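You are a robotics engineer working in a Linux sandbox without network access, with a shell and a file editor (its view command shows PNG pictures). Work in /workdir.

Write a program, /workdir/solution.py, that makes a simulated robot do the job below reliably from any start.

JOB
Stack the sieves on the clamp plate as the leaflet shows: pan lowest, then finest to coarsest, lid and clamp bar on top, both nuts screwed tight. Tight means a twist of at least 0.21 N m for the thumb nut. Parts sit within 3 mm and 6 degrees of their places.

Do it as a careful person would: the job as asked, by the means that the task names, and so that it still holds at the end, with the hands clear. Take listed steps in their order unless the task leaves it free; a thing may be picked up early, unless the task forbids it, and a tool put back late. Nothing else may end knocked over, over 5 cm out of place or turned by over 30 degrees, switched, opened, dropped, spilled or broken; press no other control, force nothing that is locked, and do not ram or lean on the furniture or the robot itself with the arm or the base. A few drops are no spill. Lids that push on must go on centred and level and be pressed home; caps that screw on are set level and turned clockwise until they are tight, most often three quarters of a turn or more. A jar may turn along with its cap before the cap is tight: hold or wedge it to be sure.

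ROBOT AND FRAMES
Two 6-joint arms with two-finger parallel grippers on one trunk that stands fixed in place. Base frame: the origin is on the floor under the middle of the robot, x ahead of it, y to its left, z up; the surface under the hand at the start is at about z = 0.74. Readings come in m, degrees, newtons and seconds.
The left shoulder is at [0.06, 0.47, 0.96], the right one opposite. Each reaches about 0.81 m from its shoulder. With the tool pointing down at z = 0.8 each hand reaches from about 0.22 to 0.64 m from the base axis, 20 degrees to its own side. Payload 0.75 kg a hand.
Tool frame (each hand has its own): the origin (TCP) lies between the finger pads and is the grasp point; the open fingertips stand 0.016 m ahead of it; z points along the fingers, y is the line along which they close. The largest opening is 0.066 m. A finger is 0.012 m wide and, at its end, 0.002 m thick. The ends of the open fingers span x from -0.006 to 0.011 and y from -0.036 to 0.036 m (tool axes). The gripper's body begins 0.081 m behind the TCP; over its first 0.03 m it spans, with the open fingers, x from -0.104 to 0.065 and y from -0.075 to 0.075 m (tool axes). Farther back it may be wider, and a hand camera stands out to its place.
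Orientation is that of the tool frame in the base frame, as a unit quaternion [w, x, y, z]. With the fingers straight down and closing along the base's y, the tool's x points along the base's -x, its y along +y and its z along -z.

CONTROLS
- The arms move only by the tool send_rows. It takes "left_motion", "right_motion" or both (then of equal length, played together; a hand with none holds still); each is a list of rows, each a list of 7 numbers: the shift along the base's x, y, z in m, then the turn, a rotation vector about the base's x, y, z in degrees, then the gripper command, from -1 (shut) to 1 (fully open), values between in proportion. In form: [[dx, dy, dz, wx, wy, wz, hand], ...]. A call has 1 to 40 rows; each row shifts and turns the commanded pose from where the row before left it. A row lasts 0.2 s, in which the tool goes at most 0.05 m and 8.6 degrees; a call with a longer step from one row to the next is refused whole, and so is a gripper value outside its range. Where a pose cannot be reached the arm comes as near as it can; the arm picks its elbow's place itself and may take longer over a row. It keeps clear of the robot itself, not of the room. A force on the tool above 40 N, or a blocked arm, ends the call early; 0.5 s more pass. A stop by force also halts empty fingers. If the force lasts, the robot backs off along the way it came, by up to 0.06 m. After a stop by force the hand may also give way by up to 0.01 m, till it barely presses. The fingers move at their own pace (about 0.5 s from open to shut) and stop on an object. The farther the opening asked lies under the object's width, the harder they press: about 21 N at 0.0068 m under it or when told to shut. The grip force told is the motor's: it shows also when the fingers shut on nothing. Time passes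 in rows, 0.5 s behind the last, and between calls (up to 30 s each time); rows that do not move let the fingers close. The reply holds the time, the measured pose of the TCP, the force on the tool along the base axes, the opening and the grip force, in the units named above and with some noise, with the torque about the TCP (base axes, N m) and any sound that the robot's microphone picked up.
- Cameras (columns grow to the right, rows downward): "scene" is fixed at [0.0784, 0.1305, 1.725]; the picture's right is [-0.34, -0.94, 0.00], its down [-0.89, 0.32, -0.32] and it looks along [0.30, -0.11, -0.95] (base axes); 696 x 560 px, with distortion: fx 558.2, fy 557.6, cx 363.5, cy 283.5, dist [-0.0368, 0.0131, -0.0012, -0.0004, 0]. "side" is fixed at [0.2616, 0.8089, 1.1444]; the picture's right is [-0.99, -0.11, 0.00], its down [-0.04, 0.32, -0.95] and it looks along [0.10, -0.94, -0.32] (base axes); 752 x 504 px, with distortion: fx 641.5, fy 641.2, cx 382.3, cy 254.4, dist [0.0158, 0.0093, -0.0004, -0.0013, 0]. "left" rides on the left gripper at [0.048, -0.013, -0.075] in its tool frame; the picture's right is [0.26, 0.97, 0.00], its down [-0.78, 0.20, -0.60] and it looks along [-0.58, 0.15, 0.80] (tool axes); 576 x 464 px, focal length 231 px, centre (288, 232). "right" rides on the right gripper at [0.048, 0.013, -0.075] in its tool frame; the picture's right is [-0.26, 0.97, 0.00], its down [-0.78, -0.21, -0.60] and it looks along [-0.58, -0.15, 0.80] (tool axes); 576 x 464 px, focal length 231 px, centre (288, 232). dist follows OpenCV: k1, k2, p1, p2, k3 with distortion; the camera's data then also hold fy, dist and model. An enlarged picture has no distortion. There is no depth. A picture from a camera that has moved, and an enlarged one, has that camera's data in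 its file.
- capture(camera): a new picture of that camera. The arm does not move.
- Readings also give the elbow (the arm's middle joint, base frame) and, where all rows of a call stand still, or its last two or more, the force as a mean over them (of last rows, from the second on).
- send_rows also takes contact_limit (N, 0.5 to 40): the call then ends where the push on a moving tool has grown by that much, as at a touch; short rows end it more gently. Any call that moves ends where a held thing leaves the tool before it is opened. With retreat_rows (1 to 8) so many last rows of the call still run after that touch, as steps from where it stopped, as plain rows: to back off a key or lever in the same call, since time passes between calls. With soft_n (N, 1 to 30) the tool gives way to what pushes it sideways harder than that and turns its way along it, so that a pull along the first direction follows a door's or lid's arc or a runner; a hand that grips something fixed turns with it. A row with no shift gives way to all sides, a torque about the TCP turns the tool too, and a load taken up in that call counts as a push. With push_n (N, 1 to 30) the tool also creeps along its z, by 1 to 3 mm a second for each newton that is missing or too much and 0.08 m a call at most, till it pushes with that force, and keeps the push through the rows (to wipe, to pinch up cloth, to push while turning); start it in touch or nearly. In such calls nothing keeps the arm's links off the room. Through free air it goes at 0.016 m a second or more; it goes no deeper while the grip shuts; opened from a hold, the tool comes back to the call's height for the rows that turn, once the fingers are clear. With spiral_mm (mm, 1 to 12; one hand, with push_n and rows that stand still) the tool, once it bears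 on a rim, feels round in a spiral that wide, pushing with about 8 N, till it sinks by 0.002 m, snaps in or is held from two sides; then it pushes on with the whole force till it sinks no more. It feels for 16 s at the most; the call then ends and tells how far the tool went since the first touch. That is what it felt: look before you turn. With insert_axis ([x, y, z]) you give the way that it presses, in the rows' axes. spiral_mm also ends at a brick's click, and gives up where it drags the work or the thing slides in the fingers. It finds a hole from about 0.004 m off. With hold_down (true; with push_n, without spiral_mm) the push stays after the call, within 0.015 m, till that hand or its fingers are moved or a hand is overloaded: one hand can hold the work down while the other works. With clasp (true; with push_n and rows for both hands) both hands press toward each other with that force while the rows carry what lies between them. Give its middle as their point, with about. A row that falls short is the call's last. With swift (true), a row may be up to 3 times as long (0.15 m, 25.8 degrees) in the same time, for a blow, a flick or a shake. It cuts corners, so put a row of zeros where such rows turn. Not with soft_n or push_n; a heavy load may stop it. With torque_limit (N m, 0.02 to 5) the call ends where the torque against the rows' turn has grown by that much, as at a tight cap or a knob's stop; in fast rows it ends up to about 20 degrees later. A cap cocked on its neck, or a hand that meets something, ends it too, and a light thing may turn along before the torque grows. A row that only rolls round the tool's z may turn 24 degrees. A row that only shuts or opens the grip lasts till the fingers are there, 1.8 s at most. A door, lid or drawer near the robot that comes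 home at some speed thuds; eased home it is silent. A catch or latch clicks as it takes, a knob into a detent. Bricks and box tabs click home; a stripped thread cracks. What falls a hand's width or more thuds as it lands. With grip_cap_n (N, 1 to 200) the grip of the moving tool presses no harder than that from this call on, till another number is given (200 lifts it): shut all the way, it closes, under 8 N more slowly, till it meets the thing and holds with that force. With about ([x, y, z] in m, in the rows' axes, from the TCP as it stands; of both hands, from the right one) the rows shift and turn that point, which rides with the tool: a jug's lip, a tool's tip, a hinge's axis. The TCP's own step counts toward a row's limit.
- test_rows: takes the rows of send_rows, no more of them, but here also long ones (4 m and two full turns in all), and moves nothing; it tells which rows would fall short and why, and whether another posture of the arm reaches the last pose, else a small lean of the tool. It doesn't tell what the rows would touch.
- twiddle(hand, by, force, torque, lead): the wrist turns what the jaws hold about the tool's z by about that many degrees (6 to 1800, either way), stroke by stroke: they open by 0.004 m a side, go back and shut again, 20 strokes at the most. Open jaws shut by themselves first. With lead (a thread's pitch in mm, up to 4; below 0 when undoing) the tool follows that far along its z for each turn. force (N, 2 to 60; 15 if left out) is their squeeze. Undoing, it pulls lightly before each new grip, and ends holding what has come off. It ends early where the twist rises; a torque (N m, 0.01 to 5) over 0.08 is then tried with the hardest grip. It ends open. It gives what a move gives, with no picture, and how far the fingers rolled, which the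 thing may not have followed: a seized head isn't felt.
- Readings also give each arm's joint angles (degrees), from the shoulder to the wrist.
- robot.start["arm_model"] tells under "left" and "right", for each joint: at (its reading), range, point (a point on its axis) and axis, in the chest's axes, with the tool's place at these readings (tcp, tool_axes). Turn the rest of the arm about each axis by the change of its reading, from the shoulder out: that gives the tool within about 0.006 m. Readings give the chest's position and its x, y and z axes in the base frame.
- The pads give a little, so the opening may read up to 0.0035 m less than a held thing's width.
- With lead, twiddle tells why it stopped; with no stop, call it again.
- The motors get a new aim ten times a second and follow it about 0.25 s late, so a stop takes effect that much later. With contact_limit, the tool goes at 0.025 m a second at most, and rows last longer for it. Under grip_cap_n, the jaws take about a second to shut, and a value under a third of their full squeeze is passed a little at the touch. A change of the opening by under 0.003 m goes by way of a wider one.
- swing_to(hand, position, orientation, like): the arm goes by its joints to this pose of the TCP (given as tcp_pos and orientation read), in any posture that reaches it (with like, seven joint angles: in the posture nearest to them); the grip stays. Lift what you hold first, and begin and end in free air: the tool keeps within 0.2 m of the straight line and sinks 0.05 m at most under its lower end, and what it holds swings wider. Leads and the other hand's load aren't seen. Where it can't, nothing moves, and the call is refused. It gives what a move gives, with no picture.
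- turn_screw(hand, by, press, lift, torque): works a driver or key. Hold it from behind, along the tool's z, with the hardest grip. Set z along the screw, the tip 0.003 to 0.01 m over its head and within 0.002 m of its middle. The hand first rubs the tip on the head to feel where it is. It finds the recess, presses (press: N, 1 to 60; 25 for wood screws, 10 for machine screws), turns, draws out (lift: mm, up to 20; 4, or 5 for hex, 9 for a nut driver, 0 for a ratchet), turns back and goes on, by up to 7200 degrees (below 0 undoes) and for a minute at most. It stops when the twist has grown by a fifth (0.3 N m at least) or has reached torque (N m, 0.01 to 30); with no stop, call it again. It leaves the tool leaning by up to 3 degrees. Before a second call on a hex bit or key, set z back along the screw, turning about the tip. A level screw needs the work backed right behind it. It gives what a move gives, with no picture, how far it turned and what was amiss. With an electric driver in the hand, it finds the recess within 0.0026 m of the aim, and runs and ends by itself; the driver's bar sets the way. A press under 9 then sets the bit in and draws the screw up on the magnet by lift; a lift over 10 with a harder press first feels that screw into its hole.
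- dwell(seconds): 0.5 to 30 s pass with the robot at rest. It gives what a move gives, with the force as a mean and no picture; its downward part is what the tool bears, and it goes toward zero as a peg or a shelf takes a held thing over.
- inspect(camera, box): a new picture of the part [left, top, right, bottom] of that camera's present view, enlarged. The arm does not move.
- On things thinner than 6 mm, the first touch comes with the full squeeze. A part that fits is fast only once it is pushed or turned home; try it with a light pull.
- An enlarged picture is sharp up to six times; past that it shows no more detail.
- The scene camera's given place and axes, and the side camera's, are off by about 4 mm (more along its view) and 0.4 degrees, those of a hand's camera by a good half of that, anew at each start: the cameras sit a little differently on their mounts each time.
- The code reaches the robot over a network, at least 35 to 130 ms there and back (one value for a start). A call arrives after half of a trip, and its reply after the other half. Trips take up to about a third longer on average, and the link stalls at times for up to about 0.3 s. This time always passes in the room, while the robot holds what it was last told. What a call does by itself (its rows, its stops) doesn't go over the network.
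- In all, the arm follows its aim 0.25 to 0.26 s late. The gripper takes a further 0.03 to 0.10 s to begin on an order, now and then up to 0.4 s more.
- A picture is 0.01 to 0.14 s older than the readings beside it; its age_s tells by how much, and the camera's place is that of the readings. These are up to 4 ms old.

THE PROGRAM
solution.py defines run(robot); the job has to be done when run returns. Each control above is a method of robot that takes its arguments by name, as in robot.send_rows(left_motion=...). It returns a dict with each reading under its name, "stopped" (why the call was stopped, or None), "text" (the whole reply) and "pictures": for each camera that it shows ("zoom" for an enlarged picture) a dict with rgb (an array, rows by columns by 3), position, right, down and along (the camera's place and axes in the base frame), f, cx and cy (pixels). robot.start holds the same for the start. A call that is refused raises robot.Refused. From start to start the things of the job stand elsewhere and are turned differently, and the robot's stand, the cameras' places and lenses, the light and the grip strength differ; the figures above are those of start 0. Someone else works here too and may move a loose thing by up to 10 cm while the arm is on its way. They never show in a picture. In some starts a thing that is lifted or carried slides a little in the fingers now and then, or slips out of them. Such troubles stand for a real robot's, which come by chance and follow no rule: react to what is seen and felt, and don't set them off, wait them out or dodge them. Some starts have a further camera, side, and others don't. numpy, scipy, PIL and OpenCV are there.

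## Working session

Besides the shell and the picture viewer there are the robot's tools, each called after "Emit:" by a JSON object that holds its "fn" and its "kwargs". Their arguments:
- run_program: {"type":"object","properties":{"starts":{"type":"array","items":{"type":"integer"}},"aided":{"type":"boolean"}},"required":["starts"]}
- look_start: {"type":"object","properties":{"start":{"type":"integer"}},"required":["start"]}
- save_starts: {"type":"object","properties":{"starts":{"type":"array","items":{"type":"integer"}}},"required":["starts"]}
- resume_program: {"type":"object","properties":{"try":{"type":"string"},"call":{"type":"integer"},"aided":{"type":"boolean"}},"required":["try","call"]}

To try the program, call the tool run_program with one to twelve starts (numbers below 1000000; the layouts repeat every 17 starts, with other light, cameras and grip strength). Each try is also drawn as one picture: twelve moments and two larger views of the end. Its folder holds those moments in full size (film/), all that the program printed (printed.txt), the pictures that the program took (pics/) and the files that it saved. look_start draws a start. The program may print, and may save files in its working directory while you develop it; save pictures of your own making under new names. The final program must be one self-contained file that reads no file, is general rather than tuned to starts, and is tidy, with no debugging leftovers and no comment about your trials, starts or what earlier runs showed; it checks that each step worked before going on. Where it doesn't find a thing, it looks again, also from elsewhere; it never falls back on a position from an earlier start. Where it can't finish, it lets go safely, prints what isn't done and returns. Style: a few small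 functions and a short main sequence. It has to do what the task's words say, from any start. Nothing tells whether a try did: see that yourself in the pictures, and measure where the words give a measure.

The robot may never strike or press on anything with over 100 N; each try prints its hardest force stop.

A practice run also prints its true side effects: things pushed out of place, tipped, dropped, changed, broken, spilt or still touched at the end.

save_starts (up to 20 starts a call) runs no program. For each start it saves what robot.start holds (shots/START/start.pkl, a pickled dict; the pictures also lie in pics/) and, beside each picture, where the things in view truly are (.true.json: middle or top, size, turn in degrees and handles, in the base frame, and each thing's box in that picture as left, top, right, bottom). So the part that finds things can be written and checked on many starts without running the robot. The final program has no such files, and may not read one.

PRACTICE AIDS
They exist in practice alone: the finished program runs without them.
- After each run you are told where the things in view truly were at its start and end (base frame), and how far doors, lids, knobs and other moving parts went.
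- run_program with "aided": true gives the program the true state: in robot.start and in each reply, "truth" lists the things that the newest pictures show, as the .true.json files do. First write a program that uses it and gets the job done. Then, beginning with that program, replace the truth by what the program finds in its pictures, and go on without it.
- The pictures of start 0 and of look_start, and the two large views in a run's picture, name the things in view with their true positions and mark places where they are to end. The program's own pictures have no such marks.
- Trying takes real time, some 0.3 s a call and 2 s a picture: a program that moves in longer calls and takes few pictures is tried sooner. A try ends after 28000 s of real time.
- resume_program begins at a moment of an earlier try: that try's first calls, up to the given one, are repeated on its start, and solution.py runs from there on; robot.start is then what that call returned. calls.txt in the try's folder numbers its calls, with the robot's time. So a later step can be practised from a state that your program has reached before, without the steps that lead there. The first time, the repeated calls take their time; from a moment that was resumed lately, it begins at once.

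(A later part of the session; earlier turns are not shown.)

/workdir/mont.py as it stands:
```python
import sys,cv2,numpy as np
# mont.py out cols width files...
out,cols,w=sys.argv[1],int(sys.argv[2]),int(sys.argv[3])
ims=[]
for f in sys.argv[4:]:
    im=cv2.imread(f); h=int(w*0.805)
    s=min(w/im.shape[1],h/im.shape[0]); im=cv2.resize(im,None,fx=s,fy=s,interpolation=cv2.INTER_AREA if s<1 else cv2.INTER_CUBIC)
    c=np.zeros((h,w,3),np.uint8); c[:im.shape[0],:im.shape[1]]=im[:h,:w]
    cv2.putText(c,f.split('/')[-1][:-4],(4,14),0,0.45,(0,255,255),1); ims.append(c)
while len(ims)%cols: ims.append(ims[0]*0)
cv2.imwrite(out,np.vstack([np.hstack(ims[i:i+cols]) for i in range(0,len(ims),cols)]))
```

View /workdir/v/a.png

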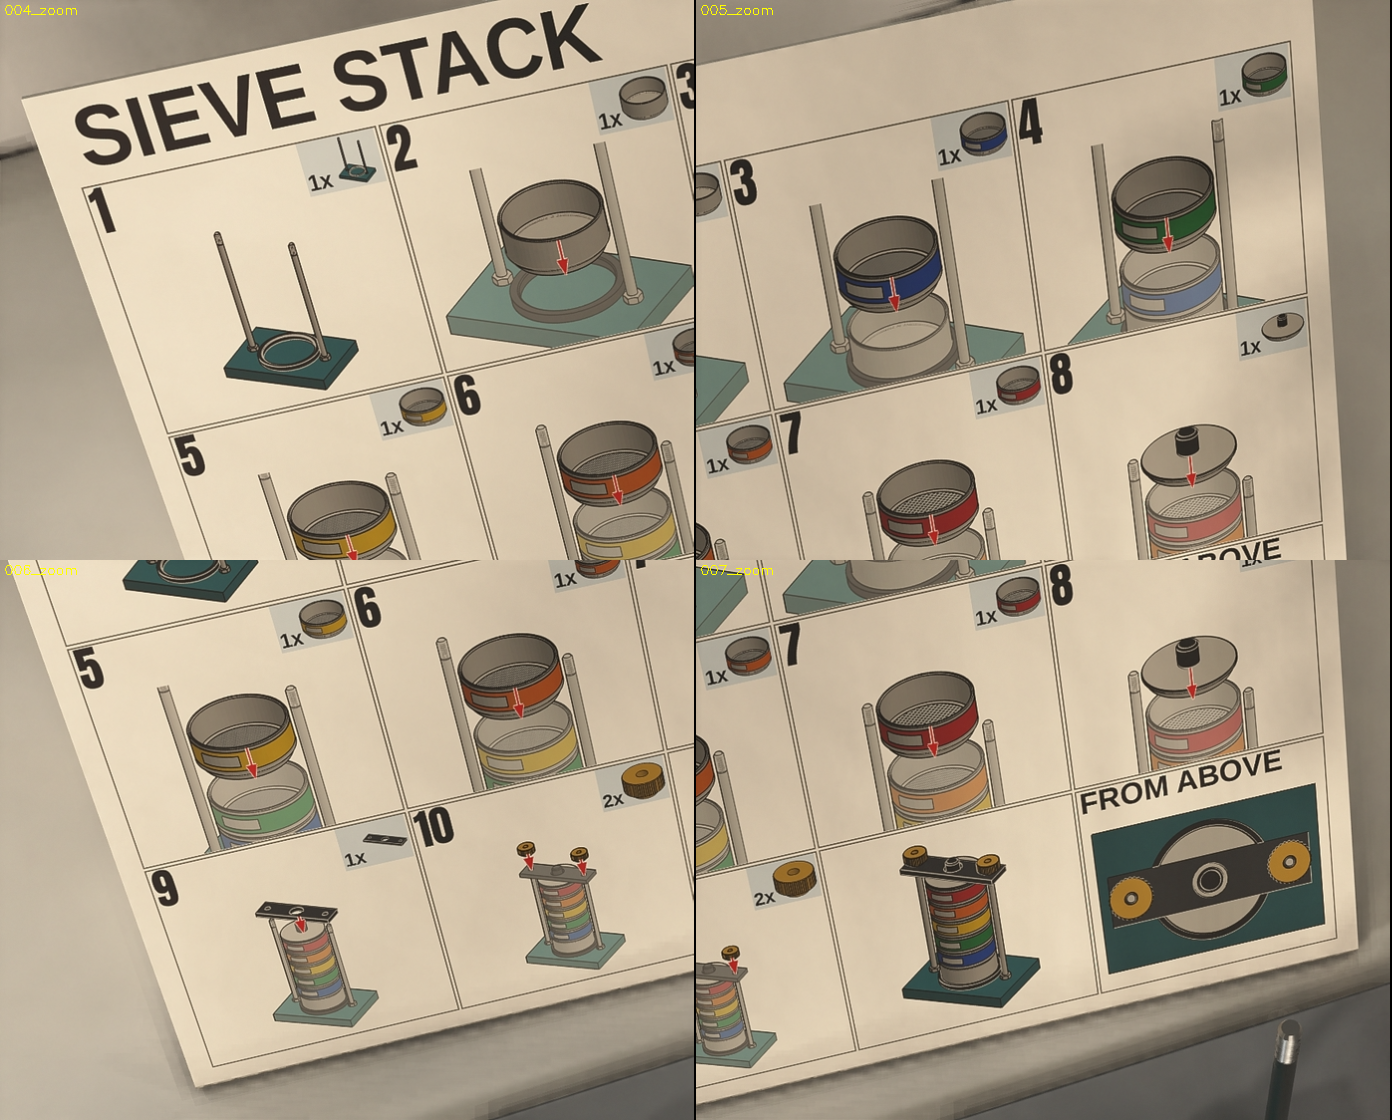

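View /workdir/v/b.png

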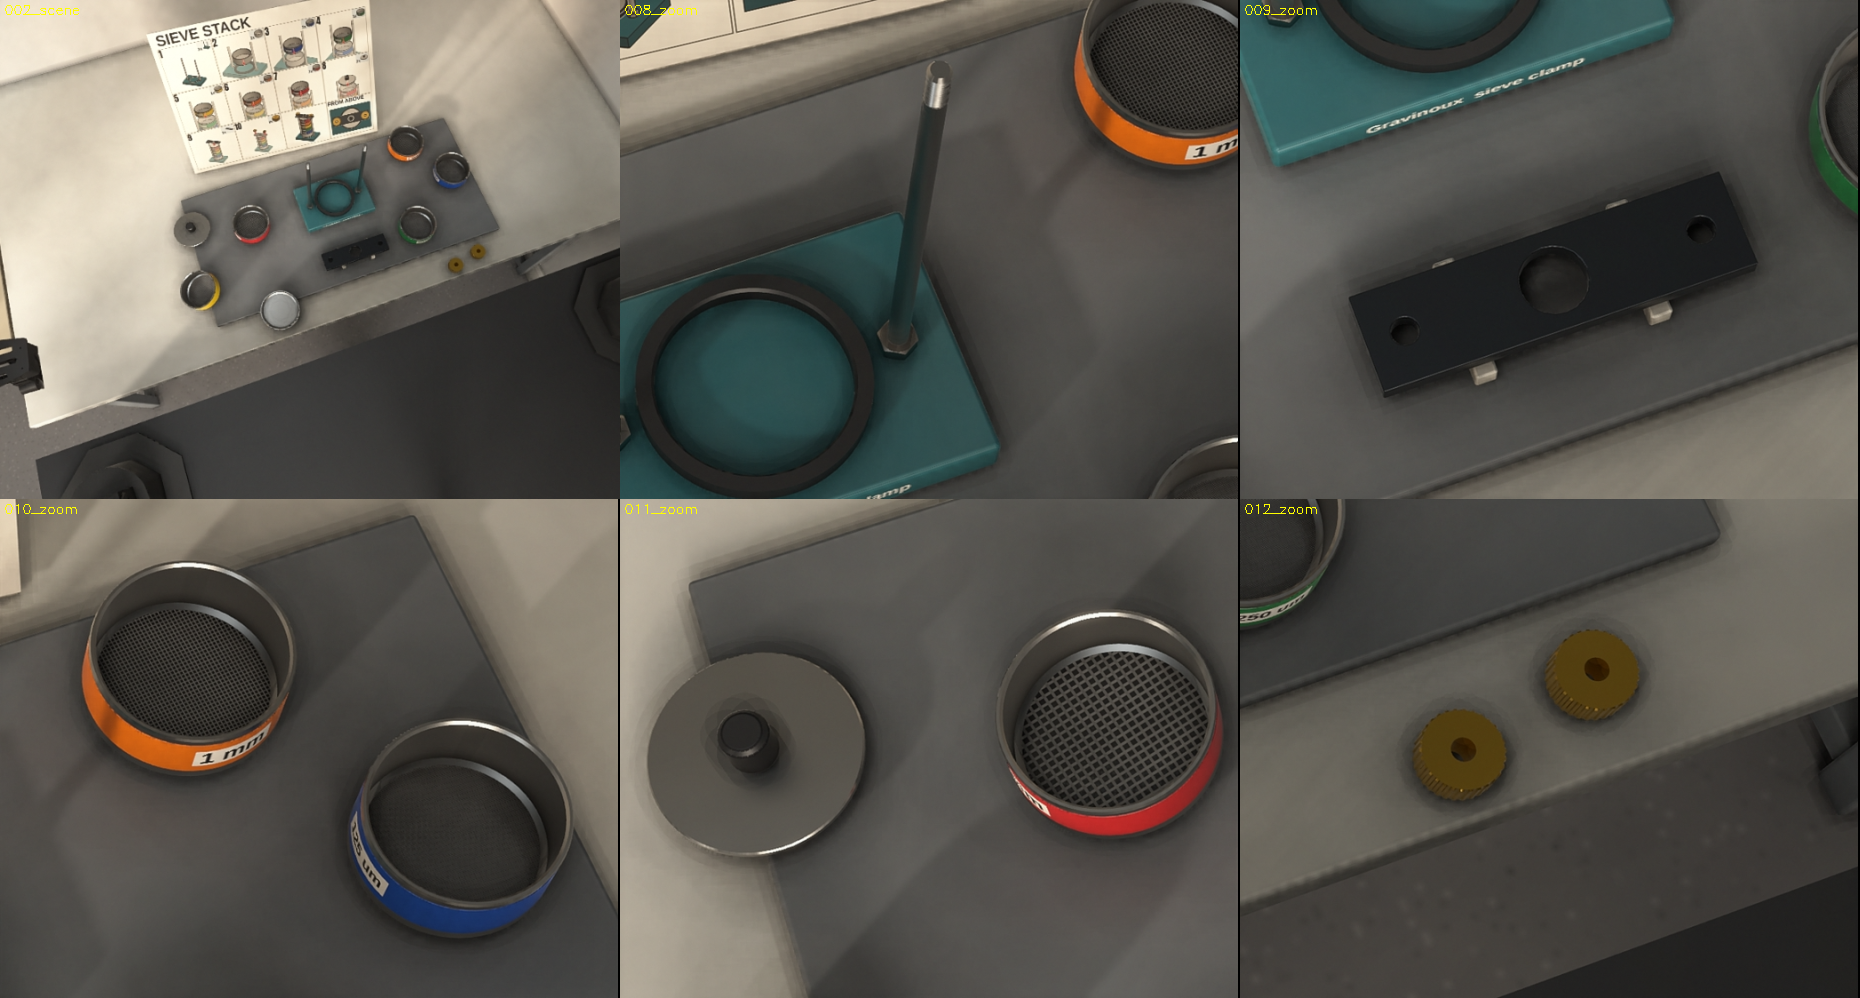

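View /workdir/v/c.png

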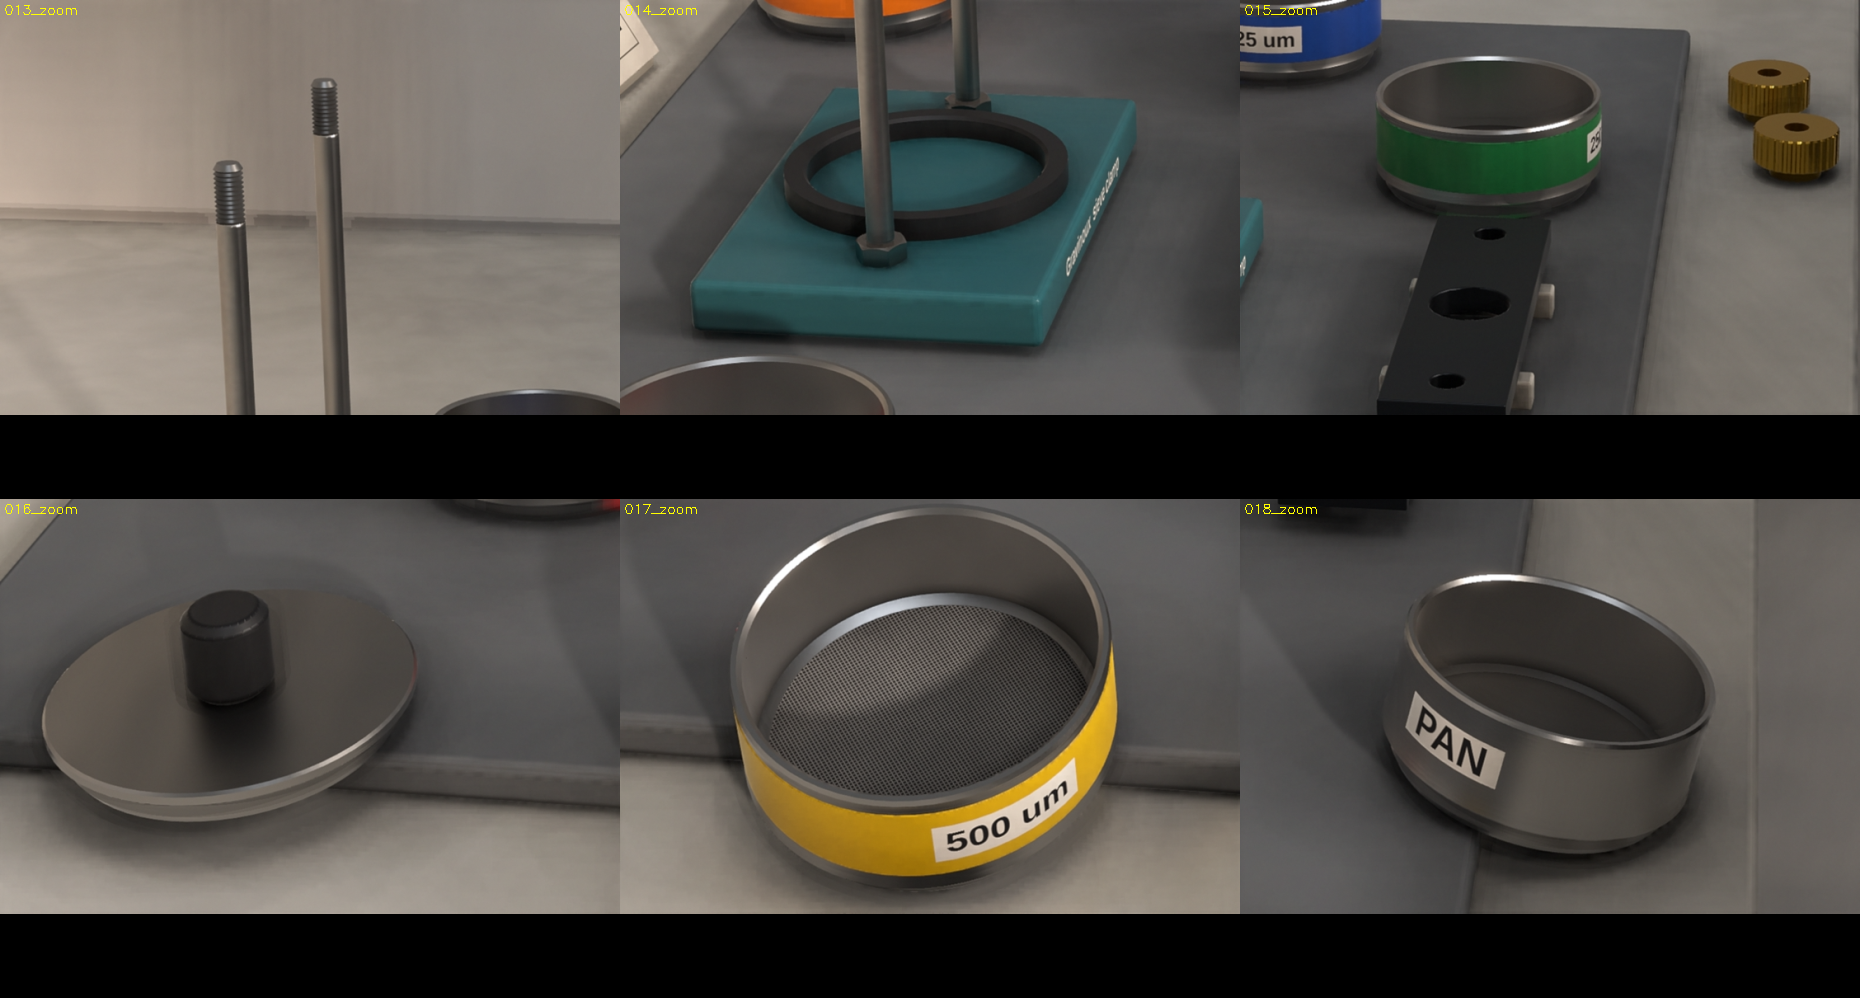

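```bash
cd /workdir; mkdir -p src; cat > src/kin0.py <<'E'
import numpy as np, pickle, os, time
from scipy.spatial.transform import Rotation as Rot
L1,L2,L3,KINK=np.hypot(.3,.06),0.3,0.1998,np.arctan2(.06,.3)
SH={'left':np.array([.06,.47,.96]),'right':np.array([.06,-.47,.96])}
def rot(v): return Rot.from_rotvec(v).as_matrix()
def Rx(a): return rot([a,0,0])
def Ry(a): return rot([0,a,0])
def Rz(a): return rot([0,0,a])
R0=Ry(np.pi/2)
def pose(R,p):
    T=np.eye(4);T[:3,:3]=R;T[:3,3]=p;return T
def fk(h,q):
    A=Rz(q[0]); U=A@Ry(q[1]+KINK-np.pi/2); F=A@Ry(q[1]+q[2]-np.pi/2)
    R=F@Rx(q[3])@Ry(q[4])@Rx(q[5])
    return pose(R@R0,SH[h]+L1*U[:,0]+L2*F[:,0]+L3*R[:,0])
def ik(h,T):
    w=T[:3,3]-L3*T[:3,2]-SH[h]; d=np.linalg.norm(w)
    if d>L1+L2: return None
    q0=np.arctan2(w[1],w[0]); b=np.arccos((d*d-L1*L1-L2*L2)/(2*L1*L2))
    el=np.arcsin(w[2]/d)+np.arctan2(L2*np.sin(b),L1+L2*np.cos(b))
    q1=np.pi/2-el-KINK;q2=b+KINK
    M=(Rz(q0)@Ry(q1+q2-np.pi/2)).T@T[:3,:3]@R0.T
    return np.array([q0,q1,q2,np.arctan2(M[1,0],-M[2,0]),np.arccos(M[0,0]),np.arctan2(M[0,1],M[0,2])])
def read(r,h):
    w,x,y,z=r[h+'_orientation']; return pose(Rot.from_quat([x,y,z,w]).as_matrix(),r[h+'_tcp_pos'])
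def readq(r,h):
    q=np.radians(np.delete(r[h+'_joint angles'],2))
    return q*([-1,1,1,-1,1,-1] if h=='left' else 1)
def tool(p,az,tilt,roll=0):
    return pose(Rz(np.radians(az))@Ry(np.radians(180-tilt))@Rz(np.radians(roll)),p)
class Arm:
    def __init__(s,robot,h):
        s.robot=robot;s.h=h;s.r=robot.start;s.cmd=read(s.r,h);s.g=1;s.log=[]
    def rows(s,T,v=.03,w=7,n=1):
        d=T[:3,3]-s.cmd[:3,3]; rv=np.degrees(Rot.from_matrix(T[:3,:3]@s.cmd[:3,:3].T).as_rotvec())
        n=int(max(n,np.ceil(np.linalg.norm(d)/v),np.ceil(np.linalg.norm(rv)/w)))
        s.cmd=T.copy(); return [[*map(float,d/n),*map(float,rv/n),float(s.g)]]*n
    def send(s,rows,**k):
        for i in range(0,len(rows),40):
            s.r=s.robot.send_rows(**{s.h+'_motion':rows[i:i+40]},**k)
            if s.r['stopped']: print('STOP',s.r['stopped']);break
        s.log.append((s.cmd.copy(),s.r)); return s.r
    def go(s,T,v=.03,w=7,n=1,**k): return s.send(s.rows(T,v,w,n),**k)
    def err(s):
        T=read(s.r,s.h)
        return 'dp %s dq %s q %s F %s M %s'%(np.round((T[:3,3]-s.cmd[:3,3])*1e3,1),np.round(np.degrees(ik(s.h,T)-ik(s.h,s.cmd)),2),np.round(np.degrees(readq(s.r,s.h)),1),s.r[s.h+'_contact_force'],s.r[s.h+'_moment'])
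E
cat src/kin0.py > solution.py; cat >> solution.py <<'E'
def run(robot):
    np.set_printoptions(suppress=True,linewidth=200)
    L,R=Arm(robot,'left'),Arm(robot,'right')
    out=[]
    for az,g in ((0,1),(90,1),(90,-1),(45,-1)):
        L.g=g
        L.go(tool([.32,.28,.86],az-84,0),n=4)
        r=robot.inspect(camera='side',box=[170,110,600,430]); out.append((L.r,r))
        out.append((L.r,robot.capture(camera='left')))
    L.g=1
    L.go(tool([.25,.5,1.05],0,0))
    T=tool([.45,-.12,.88],45,35)
    R.go(T); print(R.err())
    for i in range(3): R.go(T); print('zero',R.err())
    for ax in range(3):
        for d in (1,1,1,1,1,1,-1,-1,-1,-1,-1,-1):
            T=R.cmd.copy();T[ax,3]+=d*.0015;R.go(T);print(ax,d,R.err())
    print(R.r['text'])
    print(robot.test_rows(right_motion=[[.05,.05,0,0,0,0,1],[.05,.05,0,0,0,0,1],[.02,.02,0,0,0,0,1],[.01,.01,0,0,0,0,1],[.01,.01,0,0,0,0,1]]))
    pickle.dump((out,R.log),open('out.pkl','wb'))
E
```

```text
(no output)
```

Emit:
{"fn": "run_program", "kwargs": {"starts": [0], "aided": true}}

```text
start 0: the program ran to its end; ended at 45 s after 54 calls; force stops 0; side effects: none; picture: runs/003_start0/film.png
truly, at the start (base frame, m): sieve pan middle [0.299, 0.137, 0.764], turned 143.0 degrees; finest sieve middle [0.464, -0.305, 0.766], turned 178.0 degrees; fine sieve middle [0.372, -0.185, 0.766], turned -90.0 degrees; medium sieve middle [0.389, 0.273, 0.765], turned -144.0 degrees; coarse sieve middle [0.558, -0.238, 0.766], turned -85.0 degrees; coarsest sieve middle [0.489, 0.137, 0.766], turned -165.0 degrees; sieve lid middle [0.525, 0.257, 0.764], turned -17.0 degrees; clamp bar middle [0.362, -0.045, 0.763], turned -90.0 degrees; thumb nut middle [0.28, -0.287, 0.748], turned -66.0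 degrees; thumb nut middle [0.269, -0.231, 0.748], turned 54.0 degrees; sieve clamp plate middle [0.487, -0.045, 0.851], turned -90.0 degrees; sieve kit board middle [0.457, -0.045, 0.749], turned -90.0 degrees
truly, at the end (base frame, m): sieve pan middle [0.299, 0.137, 0.764], turned 143.0 degrees; finest sieve middle [0.464, -0.305, 0.766], turned 178.0 degrees; fine sieve middle [0.372, -0.185, 0.766], turned -90.0 degrees; medium sieve middle [0.389, 0.273, 0.765], turned -144.0 degrees; coarse sieve middle [0.558, -0.238, 0.766], turned -85.0 degrees; coarsest sieve middle [0.489, 0.137, 0.766], turned -165.0 degrees; sieve lid middle [0.525, 0.257, 0.764], turned -17.0 degrees; clamp bar middle [0.362, -0.045, 0.763], turned -90.0 degrees; thumb nut middle [0.28, -0.287, 0.748], turned -66.0 degrees; thumb nut middle [0.269, -0.231, 0.748], turned 54.0 degrees; sieve clamp plate middle [0.487, -0.045, 0.851], turned -90.0 degrees; sieve kit board middle [0.457, -0.045, 0.749], turned -90.0 degrees; sieve leaflet middle [0.735, 0.001, 0.873], turned -95.0 degrees
96]
chest axes: [[1.0, 0.0, 0.0], [0.0, 1.0, 0.0], [0.0, 0.0, 1.0]]
{'stopped': None, 'text': 'right hand would fall short: row 5 (row 5: joint 2 at its end (1 is at the shoulder); short by 0.005 m and 0.0 degrees; no clear posture reaches the last pose from here; it does with the tool turned by [21.0, -21.0, 0.0] degrees about the base axes)', 'right hand would fall short': 'row 5 (row 5: joint 2 at its end (1 is at the shoulder); short by 0.005 m and 0.0 degrees; no clear posture reaches the last pose from here; it does with the tool turned by [21.0, -21.0, 0.0] degrees about the base axes)', 'truth': [{'name': 'sieve pan', 'centre': [0.299, 0.137, 0.764], 'size': [0.076, 0.076, 0.032], 'yaw': 143.0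, 'tilt': 13, 'foot_top_z': [0.735, 0.792]}, {'name': 'finest sieve', 'centre': [0.464, -0.305, 0.766], 'size': [0.076, 0.076, 0.032], 'yaw': 178.0, 'tilt': 0, 'foot_top_z': [0.75, 0.782]}, {'name': 'fine sieve', 'centre': [0.372, -0.185, 0.766], 'size': [0.076, 0.076, 0.032], 'yaw': -90.0, 'tilt': 0, 'foot_top_z': [0.75, 0.782]}, {'name': 'medium sieve', 'centre': [0.389, 0.273, 0.765], 'size': [0.076, 0.076, 0.032], 'yaw': -144.0, 'tilt': 16, 'foot_top_z': [0.735, 0.795]}, {'name': 'coarse sieve', 'centre': [0.558, -0.238, 0.766], 'size': [0.076, 0.076, 0.032], 'yaw': -85.0, 'tilt': 0, 'foot_top_z': [0.75, 0.782]}, {'name': 'coarsest sieve', 'centre': [0.489, 0.137, 0.766], 'size': [0.076, 0.076, 0.032], 'yaw': -165.0, 'tilt': 0, 'foot_top_z': [0.75, 0.782]}, {'name': 'sieve lid', 'centre': [0.525, 0.257, 0.764], 'size': [0.076, 0.076, 0.028], 'yaw': -17.0, 'tilt': 0, 'foot_top_z': [0.75, 0.778]}, {'name': 'clamp bar', 'centre': [0.362, -0.045, 0.763], 'size': [0.136, 0.036, 0.008], 'yaw': -90.0, 'tilt': 0, 'foot_top_z': [0.759, 0.767]}, {'name': 'thumb nut', 'centre': [0.28, -0.287, 0.748], 'size': [0.03, 0.029, 0.017], 'yaw': -66.0, 'tilt': 0, 'foot_top_z': [0.74, 0.757]}, {'name': 'thumb nut', 'centre': [0.269, -0.231, 0.748], 'size': [0.03, 0.029, 0.017], 'yaw': 54.0, 'tilt': 0, 'foot_top_z': [0.74, 0.757]}, {'name': 'sieve clamp plate', 'centre': [0.487, -0.045, 0.851], 'size': [0.15, 0.1, 0.203], 'yaw': -90.0, 'tilt': 0, 'foot_top_z': [0.75, 0.953]}, {'name': 'sieve kit board', 'centre': [0.457, -0.045, 0.749], 'size': [0.62, 0.29, 0.019], 'yaw': -90.0, 'tilt': 0, 'foot_top_z': [0.74, 0.759]}, {'name': 'sieve leaflet', 'centre': [0.735, 0.001, 0.873], 'size': [0.42, 0.193, 0.265], 'yaw': -95.0, 'tilt': 0, 'foot_top_z': [0.74, 1.005]}], 'pictures': {}}
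```

```bash
cd /workdir; head -41 runs/003_start0/printed.txt | cut -c1-170 | sed 's/ q \[[^]]*\]//; s/  */ /g'; ls runs/003_start0/pics/*png;  P=runs/003_start0/pics; python3 mont.py v/a.png 2 752 $P/*_zoom.png
```

```text
dp [ 0. -2.5 4.1] dq [-0.44 -0.7 0.24 1.63 0.48 -1.5 ] F [-0.1, 1.1, 4.2] M [-0.19, 0.11, 0.08]
zero dp [ 0. -2.5 3.6] dq [-0.48 -0.65 0.31 1.96 0.33 -1.71] F [0.7, 1.5, 4.3] M [-0.22, 0.19, 0.1]
zero dp [-0.1 -2.6 3.4] dq [-0.48 -0.65 0.36 1.98 0.29 -1.74] F [0.4, -0.1, 3.6] M [-0.2, 0.2, 0.09]
zero dp [-0.2 -2.6 3.3] dq [-0.47 -0.65 0.38 1.98 0.26 -1.73] F [-0.1, -0.6, 4.3] M [-0.21, 0.15, 0.08]
0 1 dp [-2.2 -2.6 0.3] dq [-0.32 -0.47 0.61 1.92 0.22 -1.76] F [-4.2, -2.6, 2.4] M [-0.12, 0.09, 0.07]
0 1 dp [-3.8 -2.5 -0.3] dq [-0.19 -0.55 0.84 1.9 0.2 -1.74] F [-6.5, -4.4, 2.2] M [-0.05, -0.02, 0.04]
0 1 dp [-4. -2.3 -0.5] dq [-0.12 -0.57 0.96 1.68 -0.04 -1.39] F [-8.2, -6.1, 0.9] M [0.06, -0.23, -0.01]
0 1 dp [-4.1 -2.9 -0.6] dq [-0.24 -0.63 1.1 2.29 -0.1 -2.13] F [-8.1, -5.1, 1.1] M [0.04, -0.21, 0.03]
0 1 dp [-3.9 -2.5 -1. ] dq [-0.19 -0.55 1.12 2.1 -0.33 -1.82] F [-8.0, -5.1, 0.3] M [0.14, -0.27, 0.01]
0 1 dp [-4.1 -2.9 -0.9] dq [-0.21 -0.62 1.22 2.14 -0.35 -1.88] F [-7.7, -6.9, 0.9] M [0.09, -0.28, 0.02]
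0 -1 dp [-2.6 -2.9 -1.6] dq [-0.38 -0.34 0.86 2.51 -0.12 -2.45] F [-5.4, -3.9, 0.4] M [-0.01, 0.0, 0.01]
0 -1 dp [-1. -3. -1.6] dq [-0.5 -0.17 0.59 2.52 -0.05 -2.35] F [-4.3, -2.6, 0.2] M [0.04, 0.07, -0.04]
0 -1 dp [ 0.5 -3. -1.7] dq [-0.63 0.02 0.27 2.62 0.12 -2.51] F [4.0, 2.1, 1.5] M [-0.13, 0.22, -0.03]
0 -1 dp [-0.2 -2.8 -3.5] dq [-0.53 0.2 0.27 2.36 0.15 -2.2 ] F [5.2, 3.7, 0.1] M [-0.12, 0.24, 0.0]
0 -1 dp [-0.3 -2.9 -4.9] dq [-0.49 0.37 0.23 2.07 0.17 -1.88] F [5.9, 4.6, -0.5] M [-0.07, 0.31, 0.02]
0 -1 dp [ 0.1 -2.1 -5.1] dq [-0.45 0.51 0.06 2.07 0.16 -1.88] F [5.2, 4.0, -1.7] M [0.01, 0.13, -0.03]
1 1 dp [-0.9 -3.7 -5.5] dq [-0.61 0.3 0.47 2.87 0.08 -2.83] F [4.8, 3.8, -1.1] M [-0.08, 0.26, -0.04]
1 1 dp [-1.7 -4. -5.9] dq [-0.5 0.23 0.66 2.27 -0.02 -2.07] F [2.5, 1.2, -0.8] M [-0.06, 0.22, 0.0]
1 1 dp [-3.2 -4. -5.9] dq [-0.36 0.06 0.95 2.09 -0.16 -1.78] F [-2.7, -4.0, 0.2] M [0.0, 0.07, -0.05]
1 1 dp [-3. -4.6 -5.1] dq [-0.42 -0.1 1.07 2.1 -0.23 -1.85] F [-4.6, -5.0, -0.5] M [0.1, -0.02, -0.03]
1 1 dp [-3.2 -4.8 -4.3] dq [-0.42 -0.23 1.1 2.06 -0.14 -1.81] F [-5.0, -5.1, -1.3] M [0.2, -0.17, -0.08]
1 1 dp [-2.7 -4.8 -3.1] dq [-0.49 -0.37 1.18 2.35 -0.34 -2.17] F [-5.1, -5.3, -0.8] M [0.22, -0.17, -0.06]
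1 -1 dp [-2.6 -3.2 -3. ] dq [-0.35 -0.2 0.87 2.17 -0.19 -1.98] F [-5.9, -4.4, 1.2] M [-0.01, -0.09, 0.01]
1 -1 dp [-2.9 -1.3 -2.9] dq [-0.14 -0.05 0.61 1.94 -0.1 -1.74] F [-1.8, 0.2, 0.6] M [-0.07, -0.02, 0.06]
1 -1 dp [-2.1 -0.8 -2.8] dq [-0.17 0.08 0.36 1.94 0.02 -1.76] F [1.9, 3.7, 1.2] M [-0.14, 0.08, 0.06]
1 -1 dp [-2.5 -0.9 -4.3] dq [-0.16 0.21 0.44 2.08 -0.08 -1.88] F [5.3, 4.6, 0.9] M [-0.23, 0.18, 0.08]
1 -1 dp [-2. -0.7 -4.5] dq [-0.19 0.35 0.21 2.11 0.16 -1.88] F [6.3, 5.0, -0.4] M [-0.18, 0.11, 0.07]
1 -1 dp [-1.6 -1. -6. ] dq [-0.29 0.53 0.26 2.51 -0.06 -2.48] F [5.2, 5.7, 0.2] M [-0.24, 0.16, 0.09]
2 1 dp [-1.7 -1.1 -7.5] dq [-0.29 0.67 0.38 2.59 -0.32 -2.58] F [4.6, 5.7, -2.1] M [0.02, -0.03, 0.01]
2 1 dp [-2.1 -1.3 -9.3] dq [-0.25 0.86 0.36 2.32 -0.23 -2.25] F [4.8, 4.3, -4.6] M [0.17, -0.17, -0.05]
2 1 dp [ -2.7 -1.8 -11.1] dq [-0.22 0.99 0.43 2.09 -0.17 -1.99] F [4.1, 4.0, -5.1] M [0.23, -0.15, -0.08]
2 1 dp [ -3.1 -2.3 -12.9] dq [-0.22 1.12 0.56 2. -0.28 -2.03] F [3.1, 2.4, -6.3] M [0.24, -0.17, -0.1]
2 1 dp [ -3.4 -2.6 -12.6] dq [-0.28 1.01 0.69 2.37 -0.32 -2.39] F [4.6, 4.2, -6.7] M [0.22, -0.16, -0.06]
2 1 dp [ -3.7 -2.9 -13.4] dq [-0.23 1.03 0.82 2.03 -0.45 -2.07] F [4.1, 2.1, -6.2] M [0.21, -0.17, -0.06]
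2 -1 dp [ -4. -3.1 -11.9] dq [-0.29 0.84 0.77 2.42 -0.12 -2.43] F [3.8, 3.4, -3.5] M [-0.16, 0.18, 0.01]
2 -1 dp [ -3.7 -3. -10. ] dq [-0.24 0.66 0.65 1.89 0.09 -1.92] F [2.9, 3.9, -3.2] M [-0.22, 0.22, 0.07]
2 -1 dp [-3. -2.7 -7.9] dq [-0.31 0.51 0.49 2.2 0.25 -2.28] F [1.4, 3.2, -0.4] M [-0.23, 0.21, 0.07]
2 -1 dp [-2.6 -2.4 -6. ] dq [-0.28 0.33 0.43 1.96 0.26 -2.06] F [1.6, 2.8, -0.8] M [-0.24, 0.21, 0.05]
2 -1 dp [-2.2 -2.1 -4.2] dq [-0.32 0.19 0.32 2.19 0.39 -2.27] F [2.2, 1.7, 0.3] M [-0.19, 0.19, 0.07]
2 -1 dp [-1.6 -1.4 -2.1] dq [-0.31 0.01 0.32 2.37 0.17 -2.53] F [2.4, 2.0, 1.2] M [-0.24, 0.2, 0.1]
time_s: 44.9
runs/003_start0/pics/000_left.png
runs/003_start0/pics/000_right.png
runs/003_start0/pics/000_scene.png
runs/003_start0/pics/000_side.png
runs/003_start0/pics/002_zoom.png
runs/003_start0/pics/003_left.png
runs/003_start0/pics/006_zoom.png
runs/003_start0/pics/007_left.png
runs/003_start0/pics/009_zoom.png
runs/003_start0/pics/010_left.png
runs/003_start0/pics/012_zoom.png
runs/003_start0/pics/013_left.png
```

View /workdir/v/a.png

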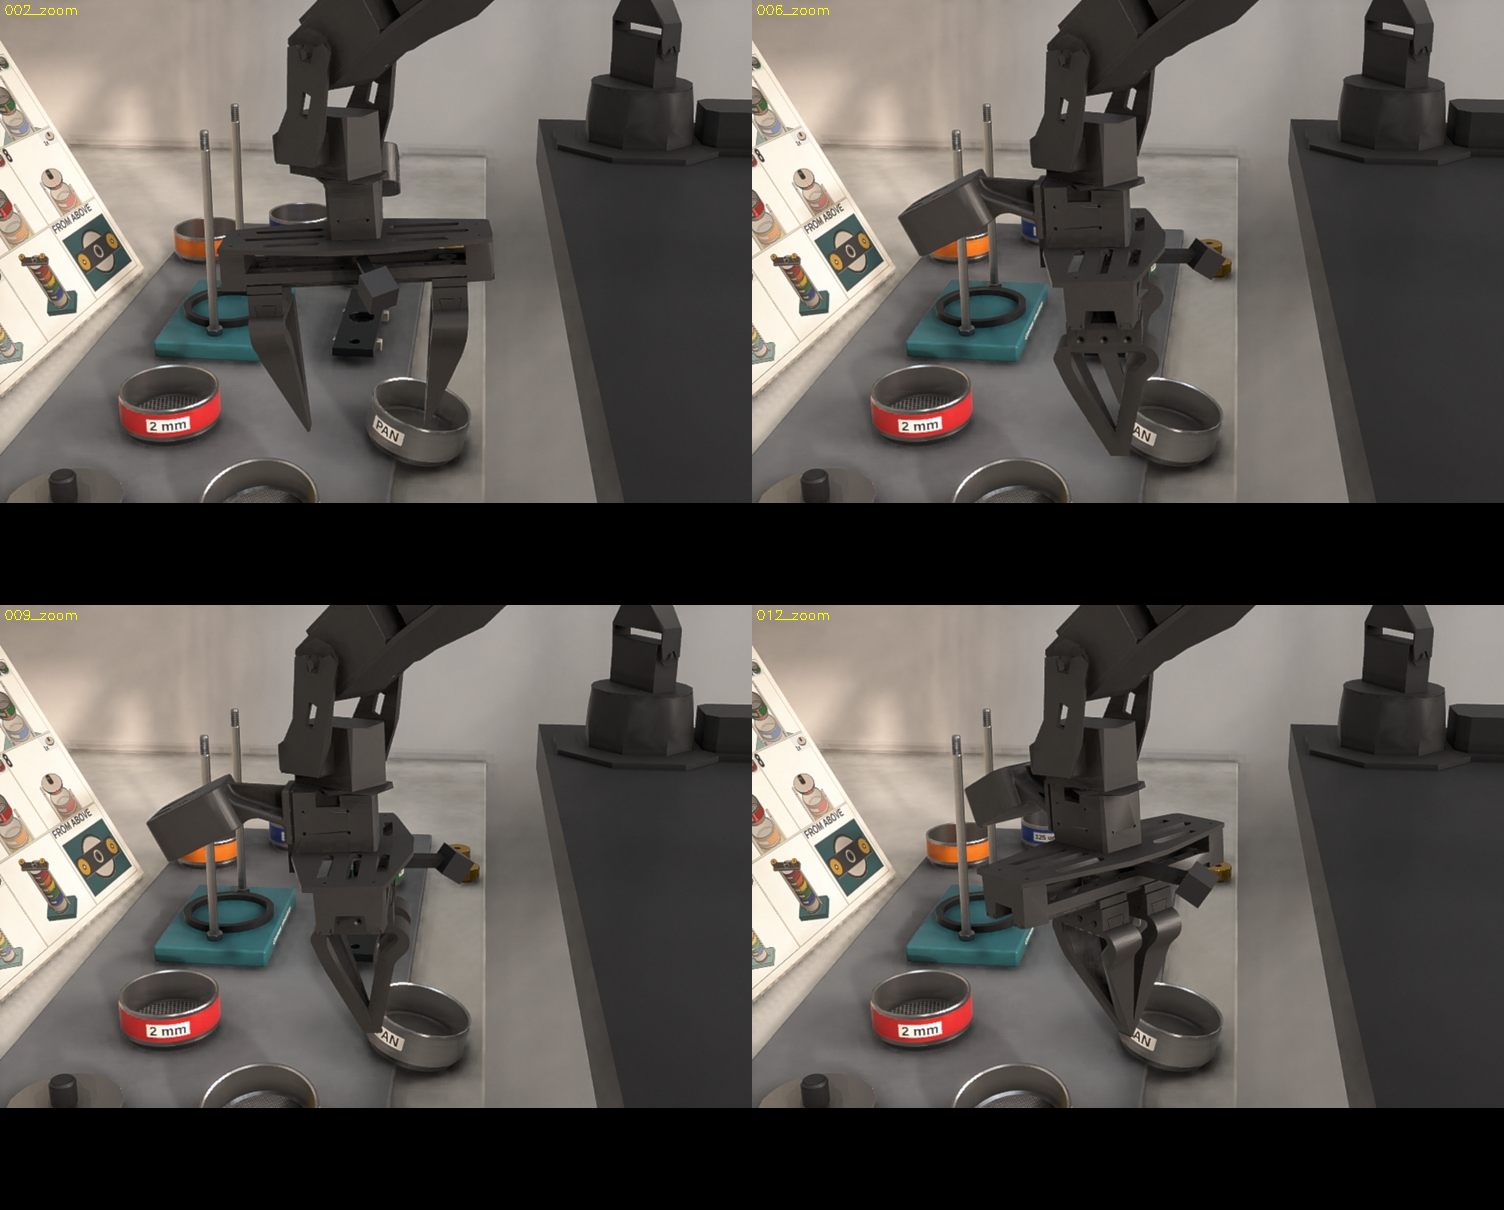

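```bash
cd /workdir; cat > dv.py <<'E'
import numpy as np, json, cv2, pickle, glob
np.set_printoptions(suppress=True,linewidth=200,precision=4)
def load(f):
    p=json.load(open(f[:-4]+'.json')); p={k:(np.array(v) if isinstance(v,list) else v) for k,v in p.items()}
    p['rgb']=cv2.imread(f)[:,:,::-1].copy(); return p
def ray(p,u,v): return p['along']+p['right']*(u-p['cx'])/p['f']+p['down']*(v-p['cy'])/p['f']
def hit(p,u,v,val,ax=2):
    d=ray(p,u,v); return p['position']+d*(val-p['position'][ax])/d[ax]
E
python3 - <<'E'
from dv import *
P='runs/002_start0/pics/'
def H(n,pts,val,ax,off):
    p=load(P+n+'_zoom.png'); s=p['rgb'].shape[1]/620
    for k,(u,v) in pts.items(): print(n,k,hit(p,(u-off[0])*s,(v-off[1])*s,val,ax))
H('014',dict(tl=(692,285),bl=(696,329),tr=(1039,300),br=(1041,344)),.03,1,(620,0))
H('014',dict(ol=(785,168),olb=(785,188),il=(808,168),ir=(1043,165),or_=(1067,165)),-.045,1,(620,0))
H('014',dict(l=(864,230),r=(894,230),hexl=(856,243),hexr=(907,243),hexb=(907,257)),.007,1,(620,0))
H('013',dict(top=(228,163),l=(214,175),r=(242,175),end=(231,223)),.007,1,(0,0))
H('015',dict(topl=(1376,96),topr=(1600,96),inl=(1384,96),bandt=(1376,105),bandb=(1378,162),bot=(1380,174)),-.185,1,(1240,0))
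H('015',dict(topl=(1754,127),topr=(1839,129),hl=(1785,127),hr=(1809,127),bot=(1838,160)),-.231,1,(1240,0))
H('016',dict(kl=(181,625),kr=(270,620),ktop=(225,608),ktl=(189,610),ktr=(262,606),kb=(231,682),l=(42,720),r=(416,660)),.257,1,(0,499))
H('009',dict(h1=(1405,330),h2=(1701,229),h1l=(1390,330),h1r=(1420,330),cl=(1519,280),cr=(1589,280),a=(1350,298),b=(1720,173),c=(1757,262),d=(1384,390)),.767,2,(1240,0))
H('009',dict(p1=(1484,368),p2=(1658,309),p3=(1442,262),pa=(1471,372),pb=(1496,364)),.759,2,(1240,0))
E
python3 - <<'E'
import cv2,numpy as np
P='runs/002_start0/pics/'
a=cv2.imread(P+'013_zoom.png')[180:300,230:330]; b=cv2.imread(P+'015_zoom.png')[120:240,612:752]; c=cv2.imread(P+'019_zoom.png')[30:440,160:620]
f=lambda a:cv2.resize(a,(int(a.shape[1]*500/a.shape[0]),500),interpolation=cv2.INTER_CUBIC)
cv2.imwrite('v/a.png',np.clip(np.hstack([f(a),f(b),f(c)])*1.5,0,255).astype(np.uint8))
E
```

```text
014 tl [0.5389 0.03   0.7646]
014 bl [0.5387 0.03   0.7511]
014 tr [0.4404 0.03   0.7652]
014 br [0.4403 0.03   0.7518]
014 ol [ 0.5339 -0.045   0.7683]
014 olb [ 0.5343 -0.045   0.7617]
014 il [ 0.5268 -0.045   0.7686]
014 ir [ 0.4549 -0.045   0.773 ]
014 or_ [ 0.4477 -0.045   0.7733]
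014 l [0.4955 0.007  0.7732]
014 r [0.4868 0.007  0.7736]
014 hexl [0.498 0.007 0.769]
014 hexr [0.4832 0.007  0.7698]
014 hexb [0.4834 0.007  0.7654]
013 top [0.4905 0.007  0.9503]
013 l [0.4945 0.007  0.9469]
013 r [0.4869 0.007  0.9471]
013 end [0.4906 0.007  0.9339]
015 topl [ 0.4136 -0.185   0.777 ]
015 topr [ 0.3378 -0.185   0.78  ]
015 inl [ 0.4109 -0.185   0.7771]
015 bandt [ 0.4136 -0.185   0.7737]
015 bandb [ 0.4132 -0.185   0.7531]
015 bot [ 0.4126 -0.185   0.7488]
015 topl [ 0.2873 -0.231   0.7538]
015 topr [ 0.2577 -0.231   0.7543]
015 hl [ 0.2765 -0.231   0.7543]
015 hr [ 0.2682 -0.231   0.7546]
015 bot [ 0.2577 -0.231   0.7427]
016 kl [0.5376 0.257  0.7712]
016 kr [0.5179 0.257  0.7738]
016 ktop [0.5275 0.257  0.7761]
016 ktl [0.5355 0.257  0.775 ]
016 ktr [0.5193 0.257  0.7771]
016 kb [0.528 0.257 0.758]
016 l [0.5714 0.257  0.7453]
016 r [0.4869 0.257  0.7664]
009 h1 [0.3669 0.0123 0.767 ]
009 h2 [ 0.3668 -0.0954  0.767 ]
009 h1l [0.3687 0.017  0.767 ]
009 h1r [0.3652 0.0075 0.767 ]
009 cl [ 0.3706 -0.0303  0.767 ]
009 cr [ 0.3625 -0.0527  0.767 ]
009 a [0.384  0.0259 0.767 ]
009 b [ 0.3836 -0.1092  0.767 ]
009 c [ 0.3492 -0.1089  0.767 ]
009 d [0.3494 0.0262 0.767 ]
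009 p1 [ 0.3475 -0.0093  0.759 ]
009 p2 [ 0.3472 -0.0726  0.759 ]
009 p3 [ 0.3881 -0.0091  0.759 ]
009 pa [ 0.3477 -0.0046  0.759 ]
009 pb [ 0.3475 -0.0136  0.759 ]
```

View /workdir/v/a.png

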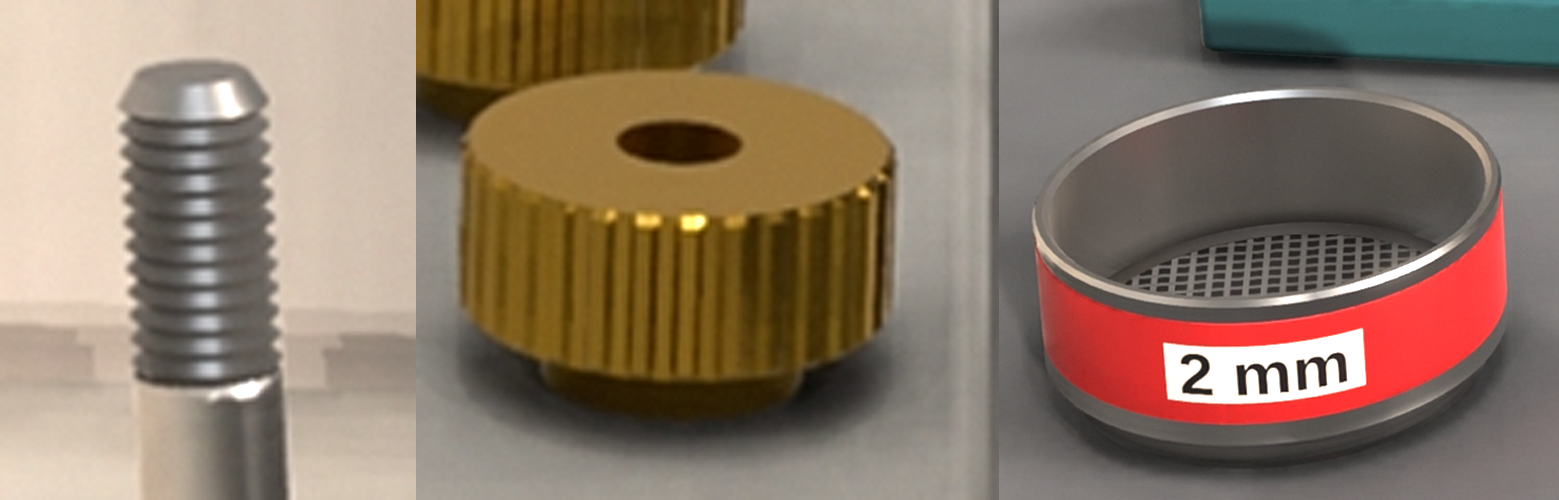

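```bash
cd /workdir; cat src/kin0.py > solution.py; cat >> solution.py <<'E'
def run(robot):
    np.set_printoptions(suppress=True,linewidth=200)
    L,R=Arm(robot,'left'),Arm(robot,'right')
    out=[]
    L.go(tool([.25,.5,1.05],0,0))
    rng=np.random.default_rng(0)
    for T in (tool([.42,-.14,.90],45,20),tool([.33,-.33,.88],20,0),tool([.48,-.05,1.03],45,20)):
        U=T.copy();U[2,3]=1.03;V=R.cmd.copy();V[2,3]=1.03;R.go(V);R.go(U);R.go(T); q0=ik('right',T); R.log=[]
        for k in range(3):
            s=rng.choice([-1,1],6)*[1,1.3,1,2,1,2]
            for a in [-2,2,-2]+list(np.arange(-1.7,1,.3))+[1,1,1]+list(np.arange(.7,-2,-.3)):
                R.go(fk('right',q0+np.radians(a*s)))
        out.append(R.log)
    pickle.dump((robot.start,out),open('out.pkl','wb'))
E
```

```text
(no output)
```

Emit:
{"fn": "run_program", "kwargs": {"starts": [0,1], "aided": true}}

```text
start 0: the program ran to its end; ended at 210 s after 244 calls; force stops 0; side effects: none; picture: runs/004_start0/film.png
truly, at the start (base frame, m): sieve pan middle [0.299, 0.137, 0.764], turned 143.0 degrees; finest sieve middle [0.464, -0.305, 0.766], turned 178.0 degrees; fine sieve middle [0.372, -0.185, 0.766], turned -90.0 degrees; medium sieve middle [0.389, 0.273, 0.765], turned -144.0 degrees; coarse sieve middle [0.558, -0.238, 0.766], turned -85.0 degrees; coarsest sieve middle [0.489, 0.137, 0.766], turned -165.0 degrees; sieve lid middle [0.525, 0.257, 0.764], turned -17.0 degrees; clamp bar middle [0.362, -0.045, 0.763], turned -90.0 degrees; thumb nut middle [0.28, -0.287, 0.748], turned -66.0 degrees; thumb nut middle [0.269, -0.231, 0.748], turned 54.0 degrees; sieve clamp plate middle [0.487, -0.045, 0.851], turned -90.0 degrees; sieve kit board middle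 [0.457, -0.045, 0.749], turned -90.0 degrees
truly, at the end (base frame, m): sieve pan middle [0.299, 0.137, 0.764], turned 143.0 degrees; finest sieve middle [0.464, -0.305, 0.766], turned 178.0 degrees; fine sieve middle [0.372, -0.185, 0.766], turned -90.0 degrees; medium sieve middle [0.389, 0.273, 0.765], turned -144.0 degrees; coarse sieve middle [0.558, -0.238, 0.766], turned -85.0 degrees; coarsest sieve middle [0.489, 0.137, 0.766], turned -165.0 degrees; sieve lid middle [0.525, 0.257, 0.764], turned -17.0 degrees; clamp bar middle [0.362, -0.045, 0.763], turned -90.0 degrees; thumb nut middle [0.28, -0.287, 0.748], turned -66.0 degrees; thumb nut middle [0.269, -0.231, 0.748], turned 54.0 degrees; sieve clamp plate middle [0.487, -0.045, 0.851], turned -90.0 degrees; sieve kit board middle [0.457, -0.045, 0.749], turned -90.0 degrees; sieve leaflet middle [0.735, 0.001, 0.873], turned -95.0 degrees

start 1: the program ran to its end; ended at 224 s after 244 calls; force stops 0; side effects: none; picture: runs/004_start1/film.png
truly, at the start (base frame, m): sieve pan middle [0.413, 0.101, 0.766], turned -26.0 degrees; finest sieve middle [0.553, -0.327, 0.766], turned -142.0 degrees; fine sieve middle [0.391, -0.194, 0.766], turned 78.0 degrees; medium sieve middle [0.294, 0.087, 0.763], turned 73.0 degrees; coarse sieve middle [0.519, -0.209, 0.766], turned 57.0 degrees; coarsest sieve middle [0.542, 0.091, 0.766], turned 17.0 degrees; sieve lid middle [0.507, 0.247, 0.764], turned 17.0 degrees; clamp bar middle [0.362, -0.045, 0.763], turned -90.0 degrees; thumb nut middle [0.3, -0.22, 0.75], turned 153.0 degrees; thumb nut middle [0.406, -0.38, 0.748], turned 46.0 degrees; sieve clamp plate middle [0.487, -0.045, 0.851], turned -90.0 degrees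; sieve kit board middle [0.457, -0.045, 0.749], turned -90.0 degrees; sieve leaflet middle [0.745, 0.034, 0.873], turned -82.0 degrees
truly, at the end (base frame, m): sieve pan middle [0.413, 0.101, 0.766], turned -26.0 degrees; finest sieve middle [0.553, -0.327, 0.766], turned -142.0 degrees; fine sieve middle [0.391, -0.194, 0.766], turned 78.0 degrees; medium sieve middle [0.294, 0.087, 0.763], turned 73.0 degrees; coarse sieve middle [0.519, -0.209, 0.766], turned 57.0 degrees; coarsest sieve middle [0.542, 0.091, 0.766], turned 17.0 degrees; sieve lid middle [0.507, 0.247, 0.764], turned 17.0 degrees; clamp bar middle [0.362, -0.045, 0.763], turned -90.0 degrees; thumb nut middle [0.3, -0.22, 0.75], turned 153.0 degrees; thumb nut middle [0.406, -0.38, 0.748], turned 46.0 degrees; sieve clamp plate middle [0.487, -0.045, 0.851], turned -90.0 degrees; sieve kit board middle [0.457, -0.045, 0.749], turned -90.0 degrees; sieve leaflet middle [0.745, 0.034, 0.873], turned -82.0 degrees
```

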